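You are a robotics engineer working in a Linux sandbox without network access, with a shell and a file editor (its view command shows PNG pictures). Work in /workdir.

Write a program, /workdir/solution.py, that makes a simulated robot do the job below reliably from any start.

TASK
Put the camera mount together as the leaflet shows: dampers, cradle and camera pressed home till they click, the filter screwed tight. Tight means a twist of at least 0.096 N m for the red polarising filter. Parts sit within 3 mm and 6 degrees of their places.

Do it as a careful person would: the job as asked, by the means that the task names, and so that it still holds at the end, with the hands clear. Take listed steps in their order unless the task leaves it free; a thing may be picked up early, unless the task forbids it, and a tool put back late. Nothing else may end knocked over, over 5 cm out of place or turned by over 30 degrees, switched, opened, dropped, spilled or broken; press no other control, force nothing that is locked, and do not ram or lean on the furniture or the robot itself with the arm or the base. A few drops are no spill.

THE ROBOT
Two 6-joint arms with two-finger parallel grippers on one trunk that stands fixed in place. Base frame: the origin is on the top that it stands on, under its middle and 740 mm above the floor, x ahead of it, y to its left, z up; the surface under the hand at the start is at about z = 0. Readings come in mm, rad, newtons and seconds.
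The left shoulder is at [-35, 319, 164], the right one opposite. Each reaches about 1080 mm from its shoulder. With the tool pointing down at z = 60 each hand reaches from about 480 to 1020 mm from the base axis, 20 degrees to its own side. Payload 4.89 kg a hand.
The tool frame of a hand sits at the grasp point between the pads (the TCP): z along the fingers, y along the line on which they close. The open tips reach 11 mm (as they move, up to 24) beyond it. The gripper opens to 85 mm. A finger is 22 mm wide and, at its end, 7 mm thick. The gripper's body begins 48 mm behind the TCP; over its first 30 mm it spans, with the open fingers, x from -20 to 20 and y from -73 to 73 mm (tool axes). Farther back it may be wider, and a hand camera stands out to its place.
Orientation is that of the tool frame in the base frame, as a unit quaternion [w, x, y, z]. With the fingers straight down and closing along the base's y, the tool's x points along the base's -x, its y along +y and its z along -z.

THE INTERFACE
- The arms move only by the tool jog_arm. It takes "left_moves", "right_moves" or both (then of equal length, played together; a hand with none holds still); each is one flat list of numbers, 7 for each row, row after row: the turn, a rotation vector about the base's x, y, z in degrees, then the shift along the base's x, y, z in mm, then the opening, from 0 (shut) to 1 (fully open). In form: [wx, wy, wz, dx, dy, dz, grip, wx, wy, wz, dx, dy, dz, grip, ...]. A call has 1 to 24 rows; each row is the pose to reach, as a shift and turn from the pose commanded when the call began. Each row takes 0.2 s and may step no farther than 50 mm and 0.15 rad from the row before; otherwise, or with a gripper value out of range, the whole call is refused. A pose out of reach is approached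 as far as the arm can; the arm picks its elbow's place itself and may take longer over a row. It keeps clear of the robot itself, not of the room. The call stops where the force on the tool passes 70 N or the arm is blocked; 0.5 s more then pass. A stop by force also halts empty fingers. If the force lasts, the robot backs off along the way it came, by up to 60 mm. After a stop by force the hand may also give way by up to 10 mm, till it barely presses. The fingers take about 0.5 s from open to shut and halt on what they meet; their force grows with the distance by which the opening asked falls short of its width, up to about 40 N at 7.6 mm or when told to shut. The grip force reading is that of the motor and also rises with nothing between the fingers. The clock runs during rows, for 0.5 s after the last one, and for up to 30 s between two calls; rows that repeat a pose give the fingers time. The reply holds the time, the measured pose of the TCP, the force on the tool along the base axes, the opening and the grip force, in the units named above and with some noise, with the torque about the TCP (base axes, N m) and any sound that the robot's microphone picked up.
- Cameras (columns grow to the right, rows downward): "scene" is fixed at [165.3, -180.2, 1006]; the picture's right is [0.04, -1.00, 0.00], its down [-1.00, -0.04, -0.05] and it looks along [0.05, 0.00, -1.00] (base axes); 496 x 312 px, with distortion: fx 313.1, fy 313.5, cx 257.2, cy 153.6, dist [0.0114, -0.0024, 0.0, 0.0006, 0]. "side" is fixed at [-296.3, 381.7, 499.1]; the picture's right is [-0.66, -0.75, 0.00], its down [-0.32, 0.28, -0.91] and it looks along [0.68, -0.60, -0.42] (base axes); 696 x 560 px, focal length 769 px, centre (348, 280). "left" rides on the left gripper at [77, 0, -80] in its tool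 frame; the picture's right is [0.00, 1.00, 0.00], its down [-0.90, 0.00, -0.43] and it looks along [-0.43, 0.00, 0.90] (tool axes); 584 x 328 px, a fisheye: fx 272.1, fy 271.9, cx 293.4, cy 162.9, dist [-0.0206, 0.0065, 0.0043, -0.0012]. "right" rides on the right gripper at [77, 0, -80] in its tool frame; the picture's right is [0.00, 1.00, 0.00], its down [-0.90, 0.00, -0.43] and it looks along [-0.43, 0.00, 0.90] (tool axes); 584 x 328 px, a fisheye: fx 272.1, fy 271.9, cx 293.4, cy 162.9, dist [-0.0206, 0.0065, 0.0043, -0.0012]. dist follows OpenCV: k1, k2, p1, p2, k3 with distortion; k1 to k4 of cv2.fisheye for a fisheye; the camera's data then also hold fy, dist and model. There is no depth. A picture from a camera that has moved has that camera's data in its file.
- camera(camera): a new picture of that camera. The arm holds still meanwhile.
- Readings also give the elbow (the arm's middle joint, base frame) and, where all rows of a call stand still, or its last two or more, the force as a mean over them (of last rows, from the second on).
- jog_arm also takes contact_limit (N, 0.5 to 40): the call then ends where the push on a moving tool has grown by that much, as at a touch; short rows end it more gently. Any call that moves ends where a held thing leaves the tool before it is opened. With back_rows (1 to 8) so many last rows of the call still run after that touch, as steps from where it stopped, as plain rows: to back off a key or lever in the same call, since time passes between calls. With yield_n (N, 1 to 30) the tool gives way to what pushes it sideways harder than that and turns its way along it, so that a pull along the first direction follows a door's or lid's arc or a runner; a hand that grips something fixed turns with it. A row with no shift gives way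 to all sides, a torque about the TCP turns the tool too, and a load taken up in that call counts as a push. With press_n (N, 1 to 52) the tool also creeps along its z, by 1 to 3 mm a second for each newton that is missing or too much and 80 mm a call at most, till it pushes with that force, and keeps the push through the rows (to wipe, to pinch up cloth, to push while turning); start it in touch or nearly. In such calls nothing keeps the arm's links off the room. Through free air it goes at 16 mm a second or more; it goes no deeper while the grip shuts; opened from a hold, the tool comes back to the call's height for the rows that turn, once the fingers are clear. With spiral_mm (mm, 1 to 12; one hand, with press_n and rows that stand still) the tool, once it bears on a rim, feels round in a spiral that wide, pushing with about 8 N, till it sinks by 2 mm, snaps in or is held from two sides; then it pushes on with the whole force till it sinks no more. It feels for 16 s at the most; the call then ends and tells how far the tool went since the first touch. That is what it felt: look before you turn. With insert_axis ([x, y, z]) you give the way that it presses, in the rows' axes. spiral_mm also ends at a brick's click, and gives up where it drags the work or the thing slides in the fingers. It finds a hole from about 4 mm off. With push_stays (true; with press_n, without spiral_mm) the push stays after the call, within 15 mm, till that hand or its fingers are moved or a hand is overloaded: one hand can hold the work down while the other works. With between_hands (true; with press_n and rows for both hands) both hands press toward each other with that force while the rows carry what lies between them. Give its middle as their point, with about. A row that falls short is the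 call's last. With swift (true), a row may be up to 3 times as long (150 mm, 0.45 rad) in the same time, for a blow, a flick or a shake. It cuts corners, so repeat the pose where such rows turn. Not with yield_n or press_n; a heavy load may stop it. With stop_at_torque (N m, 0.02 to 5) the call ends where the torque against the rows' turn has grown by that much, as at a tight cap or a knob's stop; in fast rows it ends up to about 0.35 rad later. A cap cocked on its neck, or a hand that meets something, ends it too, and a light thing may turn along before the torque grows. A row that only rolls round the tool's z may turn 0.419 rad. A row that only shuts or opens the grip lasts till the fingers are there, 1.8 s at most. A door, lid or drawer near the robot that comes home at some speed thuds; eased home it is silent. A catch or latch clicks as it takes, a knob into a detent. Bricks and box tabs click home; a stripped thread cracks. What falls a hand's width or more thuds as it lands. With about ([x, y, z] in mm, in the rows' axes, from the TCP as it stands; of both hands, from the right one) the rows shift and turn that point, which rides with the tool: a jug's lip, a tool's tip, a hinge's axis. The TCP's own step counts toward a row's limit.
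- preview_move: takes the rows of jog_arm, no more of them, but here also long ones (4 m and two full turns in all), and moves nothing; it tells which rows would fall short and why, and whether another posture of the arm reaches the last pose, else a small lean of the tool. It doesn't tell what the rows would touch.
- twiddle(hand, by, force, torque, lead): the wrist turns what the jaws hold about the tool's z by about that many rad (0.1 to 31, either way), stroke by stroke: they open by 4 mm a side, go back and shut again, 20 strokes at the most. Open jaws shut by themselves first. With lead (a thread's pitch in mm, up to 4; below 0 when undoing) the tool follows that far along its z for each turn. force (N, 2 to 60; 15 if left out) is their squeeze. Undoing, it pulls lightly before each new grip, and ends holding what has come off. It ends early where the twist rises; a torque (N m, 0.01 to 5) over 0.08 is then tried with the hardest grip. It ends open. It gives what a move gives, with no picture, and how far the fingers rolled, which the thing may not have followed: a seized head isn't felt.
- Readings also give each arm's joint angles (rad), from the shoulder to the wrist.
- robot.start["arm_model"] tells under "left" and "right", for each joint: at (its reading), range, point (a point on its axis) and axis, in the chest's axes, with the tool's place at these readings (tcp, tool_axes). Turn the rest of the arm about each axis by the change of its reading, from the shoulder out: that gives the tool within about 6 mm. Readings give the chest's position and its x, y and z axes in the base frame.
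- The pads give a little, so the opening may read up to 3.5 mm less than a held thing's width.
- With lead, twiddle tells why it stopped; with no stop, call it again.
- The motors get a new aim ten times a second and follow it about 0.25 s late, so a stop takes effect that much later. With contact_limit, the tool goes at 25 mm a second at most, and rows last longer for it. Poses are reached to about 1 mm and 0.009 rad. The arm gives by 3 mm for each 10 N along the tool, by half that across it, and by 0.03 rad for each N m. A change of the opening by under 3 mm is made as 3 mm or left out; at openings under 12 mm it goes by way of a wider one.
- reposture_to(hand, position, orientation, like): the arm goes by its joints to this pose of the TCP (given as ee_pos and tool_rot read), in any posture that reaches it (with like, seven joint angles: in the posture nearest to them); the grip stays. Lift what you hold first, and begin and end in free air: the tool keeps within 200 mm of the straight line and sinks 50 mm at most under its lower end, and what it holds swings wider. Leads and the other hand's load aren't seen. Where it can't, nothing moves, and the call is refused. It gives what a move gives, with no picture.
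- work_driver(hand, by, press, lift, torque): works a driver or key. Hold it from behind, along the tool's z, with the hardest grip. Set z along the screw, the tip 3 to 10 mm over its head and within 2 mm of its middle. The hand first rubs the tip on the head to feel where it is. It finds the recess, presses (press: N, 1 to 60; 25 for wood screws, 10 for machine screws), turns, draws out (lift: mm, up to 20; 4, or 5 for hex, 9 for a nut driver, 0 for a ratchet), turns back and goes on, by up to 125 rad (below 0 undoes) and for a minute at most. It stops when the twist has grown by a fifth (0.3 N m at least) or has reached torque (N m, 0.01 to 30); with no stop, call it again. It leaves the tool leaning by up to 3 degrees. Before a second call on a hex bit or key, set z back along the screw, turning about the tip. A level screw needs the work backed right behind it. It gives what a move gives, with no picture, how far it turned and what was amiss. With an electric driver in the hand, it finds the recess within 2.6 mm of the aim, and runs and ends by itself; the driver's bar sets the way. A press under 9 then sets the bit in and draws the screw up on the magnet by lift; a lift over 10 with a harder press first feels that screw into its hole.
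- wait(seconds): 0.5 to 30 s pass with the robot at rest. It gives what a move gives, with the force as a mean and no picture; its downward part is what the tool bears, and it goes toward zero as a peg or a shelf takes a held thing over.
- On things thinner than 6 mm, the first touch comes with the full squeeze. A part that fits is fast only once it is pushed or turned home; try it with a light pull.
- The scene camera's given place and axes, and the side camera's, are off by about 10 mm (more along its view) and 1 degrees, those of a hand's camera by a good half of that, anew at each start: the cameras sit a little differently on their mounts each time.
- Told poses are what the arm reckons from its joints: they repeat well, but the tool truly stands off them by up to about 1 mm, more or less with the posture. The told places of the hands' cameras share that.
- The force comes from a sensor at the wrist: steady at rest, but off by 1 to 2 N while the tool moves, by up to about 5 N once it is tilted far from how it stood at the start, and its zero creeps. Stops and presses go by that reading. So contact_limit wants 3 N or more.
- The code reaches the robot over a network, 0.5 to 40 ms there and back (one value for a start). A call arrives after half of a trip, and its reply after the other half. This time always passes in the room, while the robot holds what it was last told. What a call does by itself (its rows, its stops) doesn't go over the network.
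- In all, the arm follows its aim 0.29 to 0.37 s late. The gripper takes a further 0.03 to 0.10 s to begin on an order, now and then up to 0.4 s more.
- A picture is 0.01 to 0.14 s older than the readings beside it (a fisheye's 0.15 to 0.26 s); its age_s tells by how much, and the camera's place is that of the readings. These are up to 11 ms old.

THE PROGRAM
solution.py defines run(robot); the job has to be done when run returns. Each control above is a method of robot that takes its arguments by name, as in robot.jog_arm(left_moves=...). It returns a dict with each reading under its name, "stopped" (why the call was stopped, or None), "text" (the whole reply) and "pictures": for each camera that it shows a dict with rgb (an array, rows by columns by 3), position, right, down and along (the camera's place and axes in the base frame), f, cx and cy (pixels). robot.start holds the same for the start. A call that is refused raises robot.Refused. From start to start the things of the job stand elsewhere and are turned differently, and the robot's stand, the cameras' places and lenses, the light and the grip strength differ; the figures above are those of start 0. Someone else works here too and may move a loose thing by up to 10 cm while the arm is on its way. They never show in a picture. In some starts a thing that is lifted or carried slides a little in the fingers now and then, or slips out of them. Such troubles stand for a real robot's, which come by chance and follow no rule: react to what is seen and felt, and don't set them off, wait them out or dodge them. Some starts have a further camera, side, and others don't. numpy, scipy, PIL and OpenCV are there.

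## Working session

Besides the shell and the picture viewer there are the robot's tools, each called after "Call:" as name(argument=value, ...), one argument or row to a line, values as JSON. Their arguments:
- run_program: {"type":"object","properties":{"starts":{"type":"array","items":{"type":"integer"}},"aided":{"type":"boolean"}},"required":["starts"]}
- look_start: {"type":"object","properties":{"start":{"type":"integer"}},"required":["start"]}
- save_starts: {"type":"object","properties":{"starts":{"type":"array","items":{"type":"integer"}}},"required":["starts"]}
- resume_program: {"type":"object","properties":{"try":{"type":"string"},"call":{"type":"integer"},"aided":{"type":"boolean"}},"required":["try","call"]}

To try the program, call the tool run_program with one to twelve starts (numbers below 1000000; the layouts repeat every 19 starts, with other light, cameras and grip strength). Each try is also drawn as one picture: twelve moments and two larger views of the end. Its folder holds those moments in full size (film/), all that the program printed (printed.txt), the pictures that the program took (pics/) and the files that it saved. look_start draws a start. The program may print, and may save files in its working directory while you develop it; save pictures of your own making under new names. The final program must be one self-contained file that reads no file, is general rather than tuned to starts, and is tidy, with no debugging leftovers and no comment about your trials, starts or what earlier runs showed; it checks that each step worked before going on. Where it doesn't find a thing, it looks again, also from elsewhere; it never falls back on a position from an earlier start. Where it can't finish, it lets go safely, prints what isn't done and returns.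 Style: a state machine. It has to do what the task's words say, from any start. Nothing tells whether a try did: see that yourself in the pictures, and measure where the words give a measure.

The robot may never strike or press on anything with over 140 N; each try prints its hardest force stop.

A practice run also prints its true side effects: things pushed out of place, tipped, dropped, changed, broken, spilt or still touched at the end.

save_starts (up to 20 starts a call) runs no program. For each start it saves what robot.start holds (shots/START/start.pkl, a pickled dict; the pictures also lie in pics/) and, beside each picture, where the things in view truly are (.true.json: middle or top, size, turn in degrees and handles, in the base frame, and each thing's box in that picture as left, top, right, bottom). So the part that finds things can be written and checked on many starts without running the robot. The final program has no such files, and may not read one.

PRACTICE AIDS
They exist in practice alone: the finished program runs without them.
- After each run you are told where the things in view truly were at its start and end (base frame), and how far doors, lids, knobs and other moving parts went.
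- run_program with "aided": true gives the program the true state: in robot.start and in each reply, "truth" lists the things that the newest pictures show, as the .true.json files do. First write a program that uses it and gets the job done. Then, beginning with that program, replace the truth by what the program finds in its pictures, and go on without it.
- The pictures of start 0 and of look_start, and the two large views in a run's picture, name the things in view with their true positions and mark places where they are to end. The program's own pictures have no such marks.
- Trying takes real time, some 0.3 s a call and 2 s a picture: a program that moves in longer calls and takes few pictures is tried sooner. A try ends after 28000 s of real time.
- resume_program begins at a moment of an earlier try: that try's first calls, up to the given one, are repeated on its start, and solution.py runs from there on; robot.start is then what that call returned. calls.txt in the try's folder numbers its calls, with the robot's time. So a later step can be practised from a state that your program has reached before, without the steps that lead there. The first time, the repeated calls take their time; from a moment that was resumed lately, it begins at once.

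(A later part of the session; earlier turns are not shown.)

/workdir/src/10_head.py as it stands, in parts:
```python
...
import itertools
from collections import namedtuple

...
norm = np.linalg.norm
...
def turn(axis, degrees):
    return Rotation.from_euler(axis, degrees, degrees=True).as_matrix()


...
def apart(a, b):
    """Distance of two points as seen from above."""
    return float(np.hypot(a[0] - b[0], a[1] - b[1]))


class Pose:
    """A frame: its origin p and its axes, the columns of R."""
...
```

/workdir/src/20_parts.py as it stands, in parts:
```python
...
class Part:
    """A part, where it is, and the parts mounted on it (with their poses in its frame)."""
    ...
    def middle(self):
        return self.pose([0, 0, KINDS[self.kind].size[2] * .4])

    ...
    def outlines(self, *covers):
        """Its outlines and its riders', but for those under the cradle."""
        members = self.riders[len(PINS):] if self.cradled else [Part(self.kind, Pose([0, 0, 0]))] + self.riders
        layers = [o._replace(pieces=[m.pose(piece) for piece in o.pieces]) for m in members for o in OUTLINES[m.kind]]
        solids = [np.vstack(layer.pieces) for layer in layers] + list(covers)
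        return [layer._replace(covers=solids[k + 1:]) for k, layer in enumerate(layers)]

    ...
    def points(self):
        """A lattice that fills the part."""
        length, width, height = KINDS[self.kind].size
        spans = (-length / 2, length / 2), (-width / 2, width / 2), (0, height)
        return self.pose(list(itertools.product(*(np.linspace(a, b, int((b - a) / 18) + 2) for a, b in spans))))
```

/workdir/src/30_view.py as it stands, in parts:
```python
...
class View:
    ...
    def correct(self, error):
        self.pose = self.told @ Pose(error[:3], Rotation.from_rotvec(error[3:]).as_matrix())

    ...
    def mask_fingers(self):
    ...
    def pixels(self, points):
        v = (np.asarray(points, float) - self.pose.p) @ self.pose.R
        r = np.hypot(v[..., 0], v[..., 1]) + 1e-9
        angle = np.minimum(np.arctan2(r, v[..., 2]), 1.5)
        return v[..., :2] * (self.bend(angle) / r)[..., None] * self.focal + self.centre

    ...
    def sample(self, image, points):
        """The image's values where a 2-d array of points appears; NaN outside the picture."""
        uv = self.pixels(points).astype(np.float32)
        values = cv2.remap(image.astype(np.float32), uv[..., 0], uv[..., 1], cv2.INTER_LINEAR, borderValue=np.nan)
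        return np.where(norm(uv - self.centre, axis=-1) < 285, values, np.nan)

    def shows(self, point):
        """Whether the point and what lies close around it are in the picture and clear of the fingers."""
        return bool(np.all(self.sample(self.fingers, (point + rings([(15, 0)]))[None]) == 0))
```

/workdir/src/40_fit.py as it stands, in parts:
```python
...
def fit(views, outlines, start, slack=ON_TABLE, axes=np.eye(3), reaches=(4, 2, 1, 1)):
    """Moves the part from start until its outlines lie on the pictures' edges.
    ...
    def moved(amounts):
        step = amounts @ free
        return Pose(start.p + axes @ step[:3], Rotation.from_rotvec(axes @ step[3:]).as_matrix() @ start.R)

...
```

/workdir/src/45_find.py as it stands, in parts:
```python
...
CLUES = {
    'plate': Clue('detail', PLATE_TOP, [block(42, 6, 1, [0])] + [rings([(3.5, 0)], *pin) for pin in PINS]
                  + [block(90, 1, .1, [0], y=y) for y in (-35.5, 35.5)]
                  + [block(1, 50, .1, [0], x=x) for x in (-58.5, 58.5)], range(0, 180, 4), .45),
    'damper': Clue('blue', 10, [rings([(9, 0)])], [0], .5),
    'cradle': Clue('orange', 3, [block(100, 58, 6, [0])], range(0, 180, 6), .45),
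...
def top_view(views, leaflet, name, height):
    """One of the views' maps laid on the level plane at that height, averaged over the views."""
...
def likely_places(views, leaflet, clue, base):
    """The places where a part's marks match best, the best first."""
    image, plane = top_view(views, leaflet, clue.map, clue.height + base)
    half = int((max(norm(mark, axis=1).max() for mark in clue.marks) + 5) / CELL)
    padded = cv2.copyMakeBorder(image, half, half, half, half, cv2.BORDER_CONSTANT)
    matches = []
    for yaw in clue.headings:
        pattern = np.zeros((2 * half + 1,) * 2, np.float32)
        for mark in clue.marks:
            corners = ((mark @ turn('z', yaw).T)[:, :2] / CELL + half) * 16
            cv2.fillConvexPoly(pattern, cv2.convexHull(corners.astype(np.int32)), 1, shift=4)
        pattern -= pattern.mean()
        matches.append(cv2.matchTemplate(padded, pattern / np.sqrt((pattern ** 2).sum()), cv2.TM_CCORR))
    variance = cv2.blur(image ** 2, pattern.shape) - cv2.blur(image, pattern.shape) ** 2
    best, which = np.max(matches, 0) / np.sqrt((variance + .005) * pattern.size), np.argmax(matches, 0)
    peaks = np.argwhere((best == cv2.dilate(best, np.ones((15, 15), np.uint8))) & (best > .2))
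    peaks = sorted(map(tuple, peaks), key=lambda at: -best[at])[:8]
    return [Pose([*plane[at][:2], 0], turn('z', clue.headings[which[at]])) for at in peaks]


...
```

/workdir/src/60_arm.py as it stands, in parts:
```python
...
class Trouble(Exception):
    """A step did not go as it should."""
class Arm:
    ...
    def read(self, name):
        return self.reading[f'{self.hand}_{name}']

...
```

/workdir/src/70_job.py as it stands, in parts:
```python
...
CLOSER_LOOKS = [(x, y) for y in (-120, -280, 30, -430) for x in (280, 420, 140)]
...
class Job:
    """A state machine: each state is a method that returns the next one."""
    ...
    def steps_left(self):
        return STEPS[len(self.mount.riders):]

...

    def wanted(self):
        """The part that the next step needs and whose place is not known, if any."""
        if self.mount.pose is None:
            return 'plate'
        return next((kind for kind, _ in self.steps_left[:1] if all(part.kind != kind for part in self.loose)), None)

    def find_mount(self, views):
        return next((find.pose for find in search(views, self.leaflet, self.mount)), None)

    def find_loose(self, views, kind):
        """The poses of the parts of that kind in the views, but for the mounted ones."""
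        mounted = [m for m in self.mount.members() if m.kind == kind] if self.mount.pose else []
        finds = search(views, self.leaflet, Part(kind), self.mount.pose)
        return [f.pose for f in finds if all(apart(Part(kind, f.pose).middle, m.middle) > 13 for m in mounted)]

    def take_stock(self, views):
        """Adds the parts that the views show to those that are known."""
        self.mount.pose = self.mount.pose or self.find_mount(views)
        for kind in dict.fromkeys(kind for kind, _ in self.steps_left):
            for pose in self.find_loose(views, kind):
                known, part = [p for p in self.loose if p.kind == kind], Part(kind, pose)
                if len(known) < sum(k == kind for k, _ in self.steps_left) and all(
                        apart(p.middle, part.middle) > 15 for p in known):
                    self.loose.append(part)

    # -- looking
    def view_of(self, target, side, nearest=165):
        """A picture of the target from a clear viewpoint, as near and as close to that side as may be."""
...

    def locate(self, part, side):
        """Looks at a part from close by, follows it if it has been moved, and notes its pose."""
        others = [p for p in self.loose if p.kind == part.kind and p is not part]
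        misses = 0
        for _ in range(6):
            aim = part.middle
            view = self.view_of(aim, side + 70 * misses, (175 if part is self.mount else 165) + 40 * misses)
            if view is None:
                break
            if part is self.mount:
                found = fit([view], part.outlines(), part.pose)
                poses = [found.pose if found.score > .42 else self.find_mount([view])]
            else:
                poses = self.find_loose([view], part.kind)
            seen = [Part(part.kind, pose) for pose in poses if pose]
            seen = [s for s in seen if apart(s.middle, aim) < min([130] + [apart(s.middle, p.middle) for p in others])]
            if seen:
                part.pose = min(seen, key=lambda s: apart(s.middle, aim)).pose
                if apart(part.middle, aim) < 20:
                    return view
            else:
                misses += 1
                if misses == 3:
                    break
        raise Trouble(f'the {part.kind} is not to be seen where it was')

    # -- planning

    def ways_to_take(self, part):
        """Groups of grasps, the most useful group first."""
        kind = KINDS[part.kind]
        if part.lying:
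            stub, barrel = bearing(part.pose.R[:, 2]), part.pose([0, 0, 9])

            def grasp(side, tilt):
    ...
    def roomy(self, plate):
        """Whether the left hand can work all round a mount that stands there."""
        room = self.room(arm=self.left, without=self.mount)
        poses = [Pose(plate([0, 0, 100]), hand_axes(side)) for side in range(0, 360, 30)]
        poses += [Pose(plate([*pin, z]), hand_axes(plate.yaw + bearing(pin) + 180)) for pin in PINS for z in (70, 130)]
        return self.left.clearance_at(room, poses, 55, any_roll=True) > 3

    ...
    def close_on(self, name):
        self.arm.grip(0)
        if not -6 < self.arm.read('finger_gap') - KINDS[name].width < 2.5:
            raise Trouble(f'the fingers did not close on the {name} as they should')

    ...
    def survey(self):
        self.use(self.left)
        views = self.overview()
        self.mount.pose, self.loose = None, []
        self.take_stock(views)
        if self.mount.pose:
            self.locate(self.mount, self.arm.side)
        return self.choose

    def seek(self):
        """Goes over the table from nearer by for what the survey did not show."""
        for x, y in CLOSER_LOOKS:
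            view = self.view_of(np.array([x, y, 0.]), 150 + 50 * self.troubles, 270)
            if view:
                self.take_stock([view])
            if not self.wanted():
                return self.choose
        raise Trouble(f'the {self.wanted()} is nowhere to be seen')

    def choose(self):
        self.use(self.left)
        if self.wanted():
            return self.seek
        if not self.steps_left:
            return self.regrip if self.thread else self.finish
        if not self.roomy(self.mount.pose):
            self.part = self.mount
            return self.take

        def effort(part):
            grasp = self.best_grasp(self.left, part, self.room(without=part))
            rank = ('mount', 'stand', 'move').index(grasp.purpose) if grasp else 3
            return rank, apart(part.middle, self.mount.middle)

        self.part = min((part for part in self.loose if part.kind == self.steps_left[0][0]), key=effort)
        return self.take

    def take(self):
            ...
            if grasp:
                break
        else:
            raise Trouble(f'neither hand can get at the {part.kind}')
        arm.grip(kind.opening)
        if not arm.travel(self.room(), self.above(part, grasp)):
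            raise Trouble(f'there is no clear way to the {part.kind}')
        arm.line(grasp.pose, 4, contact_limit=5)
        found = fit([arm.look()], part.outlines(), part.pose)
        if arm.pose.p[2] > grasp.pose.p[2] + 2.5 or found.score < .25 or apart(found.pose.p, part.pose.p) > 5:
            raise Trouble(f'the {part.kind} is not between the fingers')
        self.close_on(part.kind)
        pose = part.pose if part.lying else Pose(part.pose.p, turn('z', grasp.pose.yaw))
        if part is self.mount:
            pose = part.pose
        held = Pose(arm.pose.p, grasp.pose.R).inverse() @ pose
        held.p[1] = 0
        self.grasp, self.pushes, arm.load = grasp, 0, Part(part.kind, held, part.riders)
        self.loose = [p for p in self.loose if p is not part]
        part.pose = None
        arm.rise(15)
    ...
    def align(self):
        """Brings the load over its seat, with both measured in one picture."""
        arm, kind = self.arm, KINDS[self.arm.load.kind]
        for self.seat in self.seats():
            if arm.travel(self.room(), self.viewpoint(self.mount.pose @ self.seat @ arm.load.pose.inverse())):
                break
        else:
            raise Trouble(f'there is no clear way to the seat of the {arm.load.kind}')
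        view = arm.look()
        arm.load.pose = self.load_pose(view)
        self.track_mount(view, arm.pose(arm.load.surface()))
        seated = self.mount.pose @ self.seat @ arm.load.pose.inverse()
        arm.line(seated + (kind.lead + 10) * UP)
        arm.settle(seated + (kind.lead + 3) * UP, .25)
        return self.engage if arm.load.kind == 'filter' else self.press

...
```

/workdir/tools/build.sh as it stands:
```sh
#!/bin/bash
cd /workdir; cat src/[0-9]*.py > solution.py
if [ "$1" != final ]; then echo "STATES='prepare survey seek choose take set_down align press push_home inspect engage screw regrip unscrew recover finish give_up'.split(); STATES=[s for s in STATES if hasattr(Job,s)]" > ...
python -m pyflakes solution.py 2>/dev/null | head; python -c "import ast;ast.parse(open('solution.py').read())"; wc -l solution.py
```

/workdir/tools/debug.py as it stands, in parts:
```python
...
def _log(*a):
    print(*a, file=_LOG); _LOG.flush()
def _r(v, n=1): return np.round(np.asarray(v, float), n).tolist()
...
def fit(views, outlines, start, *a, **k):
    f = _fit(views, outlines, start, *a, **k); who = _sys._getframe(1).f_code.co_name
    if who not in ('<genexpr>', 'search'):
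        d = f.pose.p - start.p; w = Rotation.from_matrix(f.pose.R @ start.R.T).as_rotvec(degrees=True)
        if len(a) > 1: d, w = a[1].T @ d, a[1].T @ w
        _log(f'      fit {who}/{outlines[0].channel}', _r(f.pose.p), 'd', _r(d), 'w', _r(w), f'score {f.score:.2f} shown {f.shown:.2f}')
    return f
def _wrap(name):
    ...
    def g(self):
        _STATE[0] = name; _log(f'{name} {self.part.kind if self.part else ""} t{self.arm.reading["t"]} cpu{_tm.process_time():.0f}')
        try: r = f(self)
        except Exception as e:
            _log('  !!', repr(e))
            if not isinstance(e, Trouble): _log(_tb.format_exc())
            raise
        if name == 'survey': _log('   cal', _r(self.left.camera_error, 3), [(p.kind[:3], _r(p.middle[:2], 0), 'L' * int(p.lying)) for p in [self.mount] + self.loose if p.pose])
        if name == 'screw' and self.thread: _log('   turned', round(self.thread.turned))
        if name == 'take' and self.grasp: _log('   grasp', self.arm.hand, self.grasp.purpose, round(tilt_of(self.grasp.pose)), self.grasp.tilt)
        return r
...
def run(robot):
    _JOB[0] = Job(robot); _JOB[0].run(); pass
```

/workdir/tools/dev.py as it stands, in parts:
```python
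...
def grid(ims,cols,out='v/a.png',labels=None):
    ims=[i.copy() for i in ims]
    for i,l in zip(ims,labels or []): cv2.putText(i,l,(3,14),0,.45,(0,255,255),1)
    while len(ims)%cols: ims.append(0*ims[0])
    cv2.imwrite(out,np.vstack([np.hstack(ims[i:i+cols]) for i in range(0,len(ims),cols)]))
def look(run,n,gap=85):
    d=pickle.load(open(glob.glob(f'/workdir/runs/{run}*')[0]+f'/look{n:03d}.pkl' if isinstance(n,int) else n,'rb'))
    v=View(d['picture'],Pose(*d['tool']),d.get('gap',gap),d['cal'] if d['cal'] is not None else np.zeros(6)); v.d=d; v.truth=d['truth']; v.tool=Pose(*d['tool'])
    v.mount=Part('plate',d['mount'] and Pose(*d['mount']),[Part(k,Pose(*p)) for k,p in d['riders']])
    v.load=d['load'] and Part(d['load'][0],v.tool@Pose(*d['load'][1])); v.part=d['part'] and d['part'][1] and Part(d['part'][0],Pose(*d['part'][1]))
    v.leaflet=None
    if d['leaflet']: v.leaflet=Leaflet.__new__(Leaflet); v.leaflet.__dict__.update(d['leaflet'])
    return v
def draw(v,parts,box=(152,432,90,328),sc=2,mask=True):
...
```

```bash
cd /workdir && cat > /tmp/e.py <<'E'
import sys; sys.path.insert(0,'tools'); from sub import sub
sub('''        uv = self.pixels(points).astype(np.float32)
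        values =''','''        if not points.size:
            return points[..., 0]
        uv = self.pixels(points).astype(np.float32)
        values =''')
s=open('tools/debug.py').read()
s=s.replace("    _JOB[0] = Job(robot); _JOB[0].run(); pass","    _JOB[0] = Job(robot)\n    try: _JOB[0].run()\n    except Exception as e: _log(_tb.format_exc()); print('CRASH', repr(e)[:150])")
open('tools/debug.py','w').write(s)
E
python /tmp/e.py; for s in 0 4; do echo == $s; grep -B7 -A3 '!! Trouble' runs/017_start$s/log.txt | cut -c1-230; done; echo == 2; sed -n '/^take/,$p' runs/017_start2/log.txt | grep -v 'look l' | cut -c1-230 | grep -B6 -A2 '!!' | head -60; grep -h 'gap [0-9.]* [0-9][0-9]' runs/017*/log.txt | grep -o 'gap [0-9.]* [0-9.]*' | awk '{print int($3)}' | sort | uniq -c
```

```text
== 0
   #58 t95.3 l {'contact_limit': 5} [438.2, -298.8, 26.1] 31 aim [438.4, -299.0, 26.3] F [0.2, 0.0, 0.0] Mz 0.02 gap 36.5 0.0 
   #59 look l [438.0, -299.0, 26.0] 31 20
      fit take/blue [424.2, -307.5, 8.4] d [0.0, 0.0, 0.0] w [-0.0, 0.0, -1.3] score 0.79 shown 1.00
   #60 t97.0 l {} [438.3, -298.7, 26.4] 31 aim [438.2, -298.8, 26.1] F [-0.9, 0.8, 0.8] Mz 0.05 gap 12.3 40.0 
   grasp left stand 20 -45
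set_down damper t98.2 cpu8
   #62 t102.6 l {} [297.2, -210.8, 39.8] 1 aim [296.3, -210.2, 39.9] F [1.5, -2.1, 2.2] Mz 0.26 gap 0.0 32.5 ['stopped in row 17 (left hand): the held thing left the tool']
  !! Trouble('the damper slipped out of the fingers')
recover damper t102.6 cpu8
survey damper t106.7 cpu8
   #69 look l [295.0, -170.0, 328.0] -180 -20
== 4
   #76 t128.9 l {'contact_limit': 5} [407.0, -288.7, 27.8] 77 aim [407.1, -288.2, 28.0] F [0.0, -1.5, 1.6] Mz 0.01 gap 36.3 0.0 
   #77 look l [407.0, -289.0, 28.0] 77 0
      fit take/blue [407.0, -288.0, 0.0] d [-0.1, 0.3, 0.0] w [0.0, 0.0, -0.8] score 0.90 shown 1.00
   #78 t130.8 l {} [407.0, -288.7, 27.8] 77 aim [407.0, -288.7, 27.8] F [0.6, -1.2, 1.3] Mz 0.0 gap 16.4 27.6 
   grasp left mount 0 0
align damper t132.3 cpu8
   #80 t135.3 l {} [333.8, -324.8, 54.0] 162 aim [333.5, -325.6, 54.4] F [1.1, -0.8, 0.5] Mz 0.0 gap 0.0 23.6 ['stopped in row 13 (left hand): the held thing left the tool']
  !! Trouble('the damper slipped out of the fingers')
recover damper t135.3 cpu9
survey damper t139.3 cpu9
   #86 look l [295.0, -170.0, 328.0] -180 -20
== 2
   #83 t141.4 l {'contact_limit': 5} [165.6, -157.7, 25.8] -112 aim [165.7, -157.9, 26.3] F [-0.6, 0.5, 1.1] Mz -0.02 gap 36.0 0.1 
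      fit take/blue [171.9, -142.0, 8.4] d [-0.1, 0.5, 0.0] w [0.0, 0.0, 1.4] score 0.75 shown 1.00
   #85 t143.1 l {} [165.6, -157.8, 26.6] -112 aim [165.6, -157.7, 25.8] F [-1.5, -0.3, 2.7] Mz 0.02 gap 12.4 37.3 
   grasp left stand 20 -45
set_down damper t144.5 cpu9
   #89 t151.2 l {'contact_limit': 3.5} [181.2, -161.5, 34.0] -143 aim [181.0, -161.5, 20.8] F [-1.6, 0.9, 1.3] Mz 0.11 gap 12.4 37.1 ['stopped in row 7 (left hand): TOUCH']
  !! Trouble('something is in the way under the damper')
recover damper t151.2 cpu10
set_down damper t153.2 cpu10
   #93 t157.7 l {'contact_limit': 3.5} [180.3, -162.0, 33.9] -143 aim [181.0, -161.5, 20.8] F [-1.1, 1.1, 0.2] Mz 0.12 gap 12.4 36.8 ['stopped in row 7 (left hand): TOUCH']
  !! Trouble('something is in the way under the damper')
  !! Trouble('something is in the way under the damper')
recover damper t157.7 cpu10
   #94 t159.6 l {} [180.5, -162.0, 100.3] -143 aim [180.3, -162.0, 100.0] F [-0.8, 0.4, 0.0] Mz 0.05 gap 0.0 29.8 ['stopped in row 7 (left hand): the held thing left the tool']
  !! Trouble('the damper slipped out of the fingers')
recover damper t159.6 cpu10
survey damper t162.7 cpu10
--
   #156 t261.8 l {'contact_limit': 25} [413.3, -240.1, 36.4] -150 aim [412.8, -239.9, 26.2] F [-1.7, 4.1, 20.1] Mz 0.0 gap 16.7 37.2 ['heard: snap']
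inspect damper t266.0 cpu16
      fit locate/light [374.0, -263.9, 0.0] d [-0.4, -0.6, 0.0] w [0.0, 0.0, -0.3] score 0.84 shown 1.00
      fit inspect/blue [412.9, -238.9, 9.0] d [0.1, 0.1, 0.0] w [0.0, 0.0, 4.3] score 0.92 shown 1.00
choose damper t270.1 cpu16
take damper t270.1 cpu16
  !! Trouble('neither hand can get at the damper')
recover damper t275.0 cpu16
survey damper t278.5 cpu16
      fit locate/light [374.5, -264.6, 0.0] d [0.2, -0.4, 0.0] w [0.0, 0.0, 0.1] score 0.85 shown 1.00
   cal [-0.427, -7.227, -5.417, 0.005, -0.001, -0.005] [('pla', [374.0, -265.0], ''), ('dam', [145.0, -121.0], 'L'), ('dam', [167.0, -104.0], 'L'), ('cra', [317.0, -114.0], ''), ('fil', [310.0, -434.0], '')]
choose damper t321.2 cpu22
take damper t321.2 cpu22
  !! Trouble('neither hand can get at the damper')
recover damper t326.1 cpu22
survey damper t329.6 cpu22
      fit locate/light [374.5, -264.6, 0.0] d [0.3, -0.3, 0.0] w [0.0, 0.0, 0.1] score 0.84 shown 1.00
   cal [-0.427, -7.227, -5.417, 0.005, -0.001, -0.005] [('pla', [374.0, -265.0], ''), ('dam', [167.0, -104.0], 'L'), ('dam', [145.0, -121.0], 'L'), ('cra', [317.0, -114.0], ''), ('fil', [309.0, -434.0], '')]
choose damper t375.4 cpu28
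take damper t375.4 cpu28
  !! Trouble('neither hand can get at the damper')
recover damper t380.3 cpu28
survey damper t383.8 cpu28
      fit locate/light [374.3, -264.8, 0.0] d [0.1, -0.6, 0.0] w [0.0, 0.0, 0.1] score 0.84 shown 1.00
   cal [-0.427, -7.227, -5.417, 0.005, -0.001, -0.005] [('pla', [374.0, -265.0], ''), ('dam', [167.0, -104.0], 'L'), ('dam', [145.0, -121.0], 'L'), ('cra', [317.0, -114.0], ''), ('fil', [310.0, -433.0], '')]
choose damper t426.5 cpu33
take damper t426.5 cpu33
  !! Trouble('neither hand can get at the damper')
give_up damper t431.4 cpu34
      1 23
     14 27
      6 28
      1 29
      1 32
      1 33
     13 34
     18 35
     10 36
      7 37
     15 39
      5 40
     10 42
      7 43
```

```bash
cd /workdir && grep -h '   cal' runs/017*/log.txt | sed 's/cal \[[^]]*\]//' | tr -d "'" | sed 's/\.0//g'| cut -c1-250 | uniq; cat > /tmp/a.py <<'E'
exec(open('tools/dev.py').read())
fs=sorted(glob.glob('runs/017_start2/look*.pkl'))
last=look('017_start2',fs[8])
vs=[look('017_start2',f) for f in fs[:7]]
for v in vs: v.correct(last.d['cal']); v.mask_fingers()
L=last.leaflet
P=Pose([235,-185,0],turn('z',-98))
print([p.p.round() for p in likely_places(vs,L,CLUES['camera'],0)])
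ims=[];lab=[]
for v in vs:
    f=fit([v],Part('camera').outlines(),P); c=v.pixels(P([0,0,25])); x=int(np.clip(c[0]-45,0,494)); y=int(np.clip(c[1]-45,0,238))
    ims.append(draw(v,[Part('camera',f.pose)],box=(x,x+90,y,y+90),sc=4)); lab.append(f'{f.score:.2f}')
im,_=top_view(vs,L,'dark',38); ims.append(cv2.resize(cv2.cvtColor(np.uint8(im*255),cv2.COLOR_GRAY2BGR),(360,360)));lab.append('')
grid(ims,4,labels=lab)
E
python /tmp/a.py
```

```text
    [(pla, [252, -386], ), (dam, [438, 37], L), (dam, [202, 91], L), (dam, [413, -26], L), (dam, [432, -301], L), (cra, [200, -183], ), (cam, [372, -214], ), (fil, [385, -111], )]
    [(pla, [252, -309], ), (dam, [438, 37], L), (dam, [202, 90], L), (dam, [413, -26], L), (dam, [285, -213], L), (cra, [200, -184], ), (cam, [372, -214], ), (fil, [385, -111], )]
    [(pla, [341, -249], ), (dam, [136, -223], L), (dam, [359, -352], L), (dam, [251, -15], L), (dam, [313, -142], L), (cra, [427, -76], ), (fil, [476, -360], )]
    [(pla, [374, -264], ), (dam, [392, -16], L), (dam, [167, -104], L), (dam, [168, -153], L), (dam, [249, -91], L), (cra, [399, -113], ), (fil, [310, -434], )]
    [(pla, [375, -265], ), (dam, [392, -16], L), (dam, [145, -121], L), (dam, [167, -104], L), (cra, [400, -113], ), (fil, [310, -434], )]
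    [(pla, [374, -265], ), (dam, [145, -121], L), (dam, [167, -104], L), (cra, [317, -114], ), (fil, [310, -434], )]
    [(pla, [374, -265], ), (dam, [167, -104], L), (dam, [145, -121], L), (cra, [317, -114], ), (fil, [309, -434], )]
    [(pla, [374, -265], ), (dam, [167, -104], L), (dam, [145, -121], L), (cra, [317, -114], ), (fil, [310, -433], )]
    [(pla, [227, -190], ), (dam, [102, -35], L), (dam, [326, -221], L), (dam, [203, -65], L), (dam, [383, 1], L), (cra, [360, -101], ), (cam, [255, -384], ), (fil, [386, -267], )]
    [(pla, [288, -323], ), (dam, [386, -283], L), (dam, [190, -94], L), (dam, [363, -64], L), (dam, [471, -195], L), (cra, [406, 29], ), (cam, [366, -139], ), (fil, [355, -232], )]
    [(pla, [290, -310], ), (dam, [352, -315], ), (dam, [363, -64], L), (dam, [190, -94], L), (dam, [471, -195], L), (cra, [406, 29], ), (cam, [366, -139], ), (fil, [295, -186], )]
    [(pla, [210, -299], ), (dam, [470, -87], L), (dam, [250, -181], L), (dam, [397, -119], L), (dam, [395, -267], L), (cra, [322, -46], ), (cam, [475, -245], ), (fil, [316, -265], )]
[array([ -16., -566.,    0.]), array([ 141., -568.,    0.]), array([ 207., -568.,    0.]), array([-18.,   6.,   0.]), array([ -18., -462.,    0.]), array([  26., -568.,    0.]), array([ -18., -522.,    0.]), array([  90., -566.,    0.])]
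```

View /workdir/v/a.png

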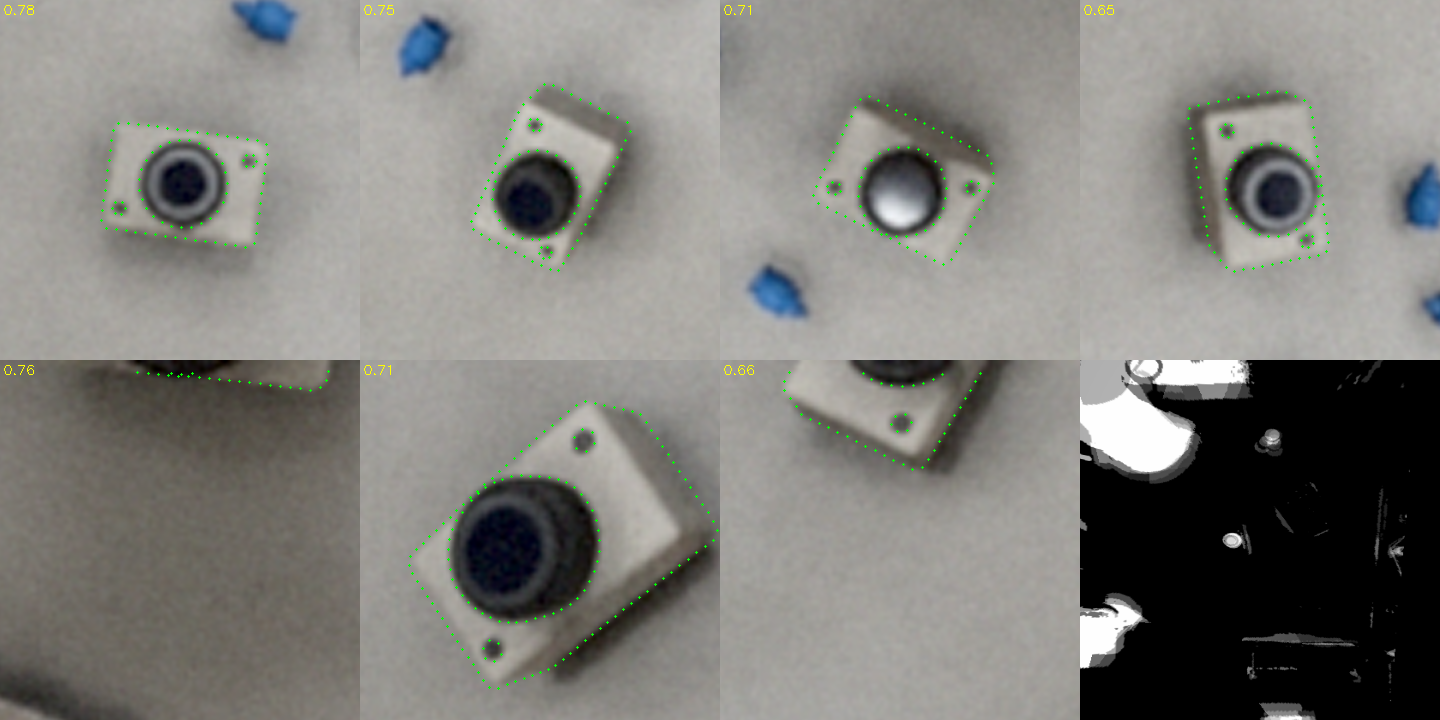

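```bash
cd /workdir && cat > /tmp/e.py <<'E'
import sys; sys.path.insert(0,'tools'); from sub import sub
s=open('src/70_job.py').read()
a=s.index('    def locate(self, part, side):'); b=s.index('    # -- planning')
s=s[:a]+'''    def spot(self, part, view):
        """The pose in which the view shows that part, near where it was; None if it does not."""
        found = fit([view], part.outlines(), part.pose)
        if found.score > .42 and (part is self.mount or part is not self.part):
            return found.pose
        poses = [self.find_mount([view])] if part is self.mount else self.find_loose([view], part.kind)
        others = [p.middle for p in self.loose if p.kind == part.kind and p is not part]
        seen = sorted((Part(part.kind, pose) for pose in poses if pose), key=lambda s: apart(s.middle, part.middle))
        return next((s.pose for s in seen if apart(s.middle, part.middle) < 130
                     and all(apart(s.middle, other) > 15 for other in others)), None)

    def glance_round(self, view):
        """Notes where the loose parts close by are, in case one has been moved."""
        for part in self.loose:
            if part is not self.part and view.shows(part.middle) and norm(part.middle - view.pose.p) < 300:
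                pose = self.spot(part, view)
                if pose and apart(pose.p, part.pose.p) > 10:
                    part.pose = pose

    def locate(self, part, side):
        """Looks at a part from close by, follows it if it has been moved, and notes its pose."""
        misses = 0
        for _ in range(6):
            aim = part.middle
            view = self.view_of(aim, side + 70 * misses, (175 if part is self.mount else 165) + 40 * misses)
            pose = view and self.spot(part, view)
            if pose:
                part.pose = pose
                self.glance_round(view)
                if apart(part.middle, aim) < 20:
                    return view
            misses += pose is None
            if misses == 3:
                break
        raise Trouble(f'the {part.kind} is not to be seen where it was')

'''+s[b:]
open('src/70_job.py','w').write(s)
sub('cv2.BORDER_CONSTANT)','cv2.BORDER_REFLECT_101)',
'''    def wanted(self):
        """The part that the next step needs and whose place is not known, if any."""
        if self.mount.pose is None:
            return 'plate'
        return next((kind for kind, _ in self.steps_left[:1] if all(part.kind != kind for part in self.loose)), None)
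''','''    def missing(self):
        """The kinds of the parts whose places are not known."""
        needed = Counter(kind for kind, _ in self.steps_left) - Counter(part.kind for part in self.loose)
        return ['plate'] * (self.mount.pose is None) + list(needed)
''','from collections import namedtuple','from collections import Counter, namedtuple',
'''        self.mount.pose = self.mount.pose or self.find_mount(views)
        for kind in dict.fromkeys(kind for kind, _ in self.steps_left):
            for pose in self.find_loose(views, kind):
                known, part = [p for p in self.loose if p.kind == kind], Part(kind, pose)
                if len(known) < sum(k == kind for k, _ in self.steps_left) and all(
                        apart(p.middle, part.middle) > 15 for p in known):
                    self.loose.append(part)
''','''        for kind in self.missing():
            if kind == 'plate':
                self.mount.pose = self.find_mount(views)
                continue
            for part in (Part(kind, pose) for pose in self.find_loose(views, kind)):
                if kind in self.missing() and all(apart(p.middle, part.middle) > 15 for p in self.loose if p.kind == kind):
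                    self.loose.append(part)
''','''        if self.mount.pose:
            self.locate(self.mount, self.arm.side)
        return self.choose
''','''        return self.seek
''','''        for x, y in CLOSER_LOOKS:
            view =''','''        for x, y in CLOSER_LOOKS:
            if not self.missing():
                break
            view =''','''            if not self.wanted():
                return self.choose
        raise Trouble(f'the {self.wanted()} is nowhere to be seen')
''','''        if self.mount.pose is None:
            raise Trouble('the plate is nowhere to be seen')
        self.part = self.mount
        self.locate(self.mount, self.arm.side)
        return self.choose
''','''        if self.wanted():
            return self.seek
''','','''        if not self.roomy(self.mount.pose):
''','''        kind = self.steps_left[0][0]
        if all(part.kind != kind for part in self.loose):
            raise Trouble(f'the {kind} is nowhere to be seen')
        if not self.roomy(self.mount.pose):
''','part.kind == self.steps_left[0][0]), key','part.kind == kind), key',
'''        found = fit([arm.look()], part.outlines(), part.pose)
''','''        view = arm.look()
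        found = fit([view], part.outlines(), part.pose)
''','''        self.close_on(part.kind)
''','''        self.glance_round(view)
        self.close_on(part.kind)
''')
s=open('tools/debug.py').read()
s=s.replace("if name == 'survey':","if name == 'seek':").replace("if who not in ('<genexpr>', 'search'):","if who not in ('<genexpr>', 'search') and not (who == 'spot' and _sys._getframe(2).f_code.co_name != 'locate'):")
s=s.replace("[(p.kind[:3], _r(p.middle[:2], 0), 'L' * int(p.lying)) for p in [self.mount] + self.loose if p.pose]","' '.join('%s(%d,%d)%s' % (p.kind[:3], *p.middle[:2], 'L' * int(p.lying)) for p in [self.mount] + self.loose if p.pose)")
open('tools/debug.py','w').write(s)
E
python /tmp/e.py; tools/build.sh; python tools/t3.py | cut -d'|' -f2- | cut -c1-170
```

```text
1371 solution.py
 pla 0.70 0.30(X) 0.23(X) | dam 0.90 0.87 0.82 0.69 | cra 0.98 | cam 0.61 0.33(X) 0.31(X) 0.27(X) 0.24(X) 0.22(X) | fil 0.83 0.23(X) 0.20(X) | t 0.7 4.5
 pla 0.74 0.30(X) 0.21(X) | dam 0.88 0.86 0.70 0.66 | cra 0.89 | cam 0.73 0.42(X) 0.38(X) 0.35(X) 0.21(X) 0.21(X) 0.20(X) | fil 0.73 0.28(X) 0.23(X) 0.21(X) | t 0.8 4.3
 pla 0.69 0.21(X) | dam 0.80 0.80 0.76 0.71 | cra 0.83 | cam 0.66 0.33(X) 0.30(X) 0.28(X) | fil 0.57 0.23(X) 0.22(X) 0.20(X) | t 0.7 4.1
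 pla 0.70 0.26(X) 0.23(X) | dam 0.91 0.89 0.88 0.81 0.28(X) 0.27(X) | cra 0.98 | cam 0.67 0.34(X) 0.29(X) 0.27(X) 0.26(X) | fil 0.77 0.27(X) 0.26(X) 0.23(X) 0.20(X) | t 0
 pla 0.90 0.26(X) | dam 0.81 0.74 0.74 0.64 | cra 0.94 | cam 0.68 0.33(X) 0.33(X) 0.23(X) 0.21(X) | fil 0.73 0.24(X) 0.22(X) | t 0.7 4.4
 pla 0.74 0.34(X) | dam 0.84 0.84(d4 a2) 0.81 0.63 | cra 0.90 | cam 0.70 0.30(X) 0.27(X) 0.23(X) | fil 0.70 0.28(X) 0.24(X) | t 0.7 4.5
 pla 0.83 0.32(X) 0.21(X) | dam 0.88 0.86 0.77 0.73 | cra 0.95 | cam 0.65(d3 a0) 0.32(X) 0.31(X) 0.30(X) 0.26(X) 0.22(X) | fil 0.85 0.22(X) 0.22(X) | t 0.8 4.4
 pla 0.81 | dam 0.91 0.90 0.66 0.65 0.45(X) | cra 0.93 | cam 0.72 0.25(X) 0.24(X) | fil 0.79 | t 0.7 4.5
 pla 0.87 0.25(X) | dam 0.88 0.87 0.84 0.78 | cra 0.98 | cam 0.67 0.32(X) 0.29(X) 0.26(X) 0.23(X) | fil 0.83 0.26(X) 0.24(X) 0.20(X) | t 0.8 4.4
 pla 0.86 0.26(X) 0.22(X) 0.21(X) | dam 0.91 0.90 0.76 0.68 | cra 0.96 | cam 0.64 0.33(X) 0.31(X) 0.28(X) 0.27(X) 0.22(X) 0.22(X) | fil 0.84 0.25(X) 0.20(X) | t 0.7 4.4
 pla 0.93 0.28(X) 0.21(X) | dam 0.91 0.88 0.79 0.73 | cra 0.96 | cam 0.65 0.32(X) 0.32(X) 0.31(X) 0.21(X) | fil 0.87 0.25(X) 0.23(X) 0.23(X) | t 0.7 4.4
 pla 0.83 0.23(X) | dam 0.74 0.73 0.70 0.59 | cra 0.96 | cam 0.60 0.30(X) 0.28(X) 0.25(X) 0.24(X) 0.22(X) | fil 0.66 0.25(X) 0.23(X) | t 0.7 4.4
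```

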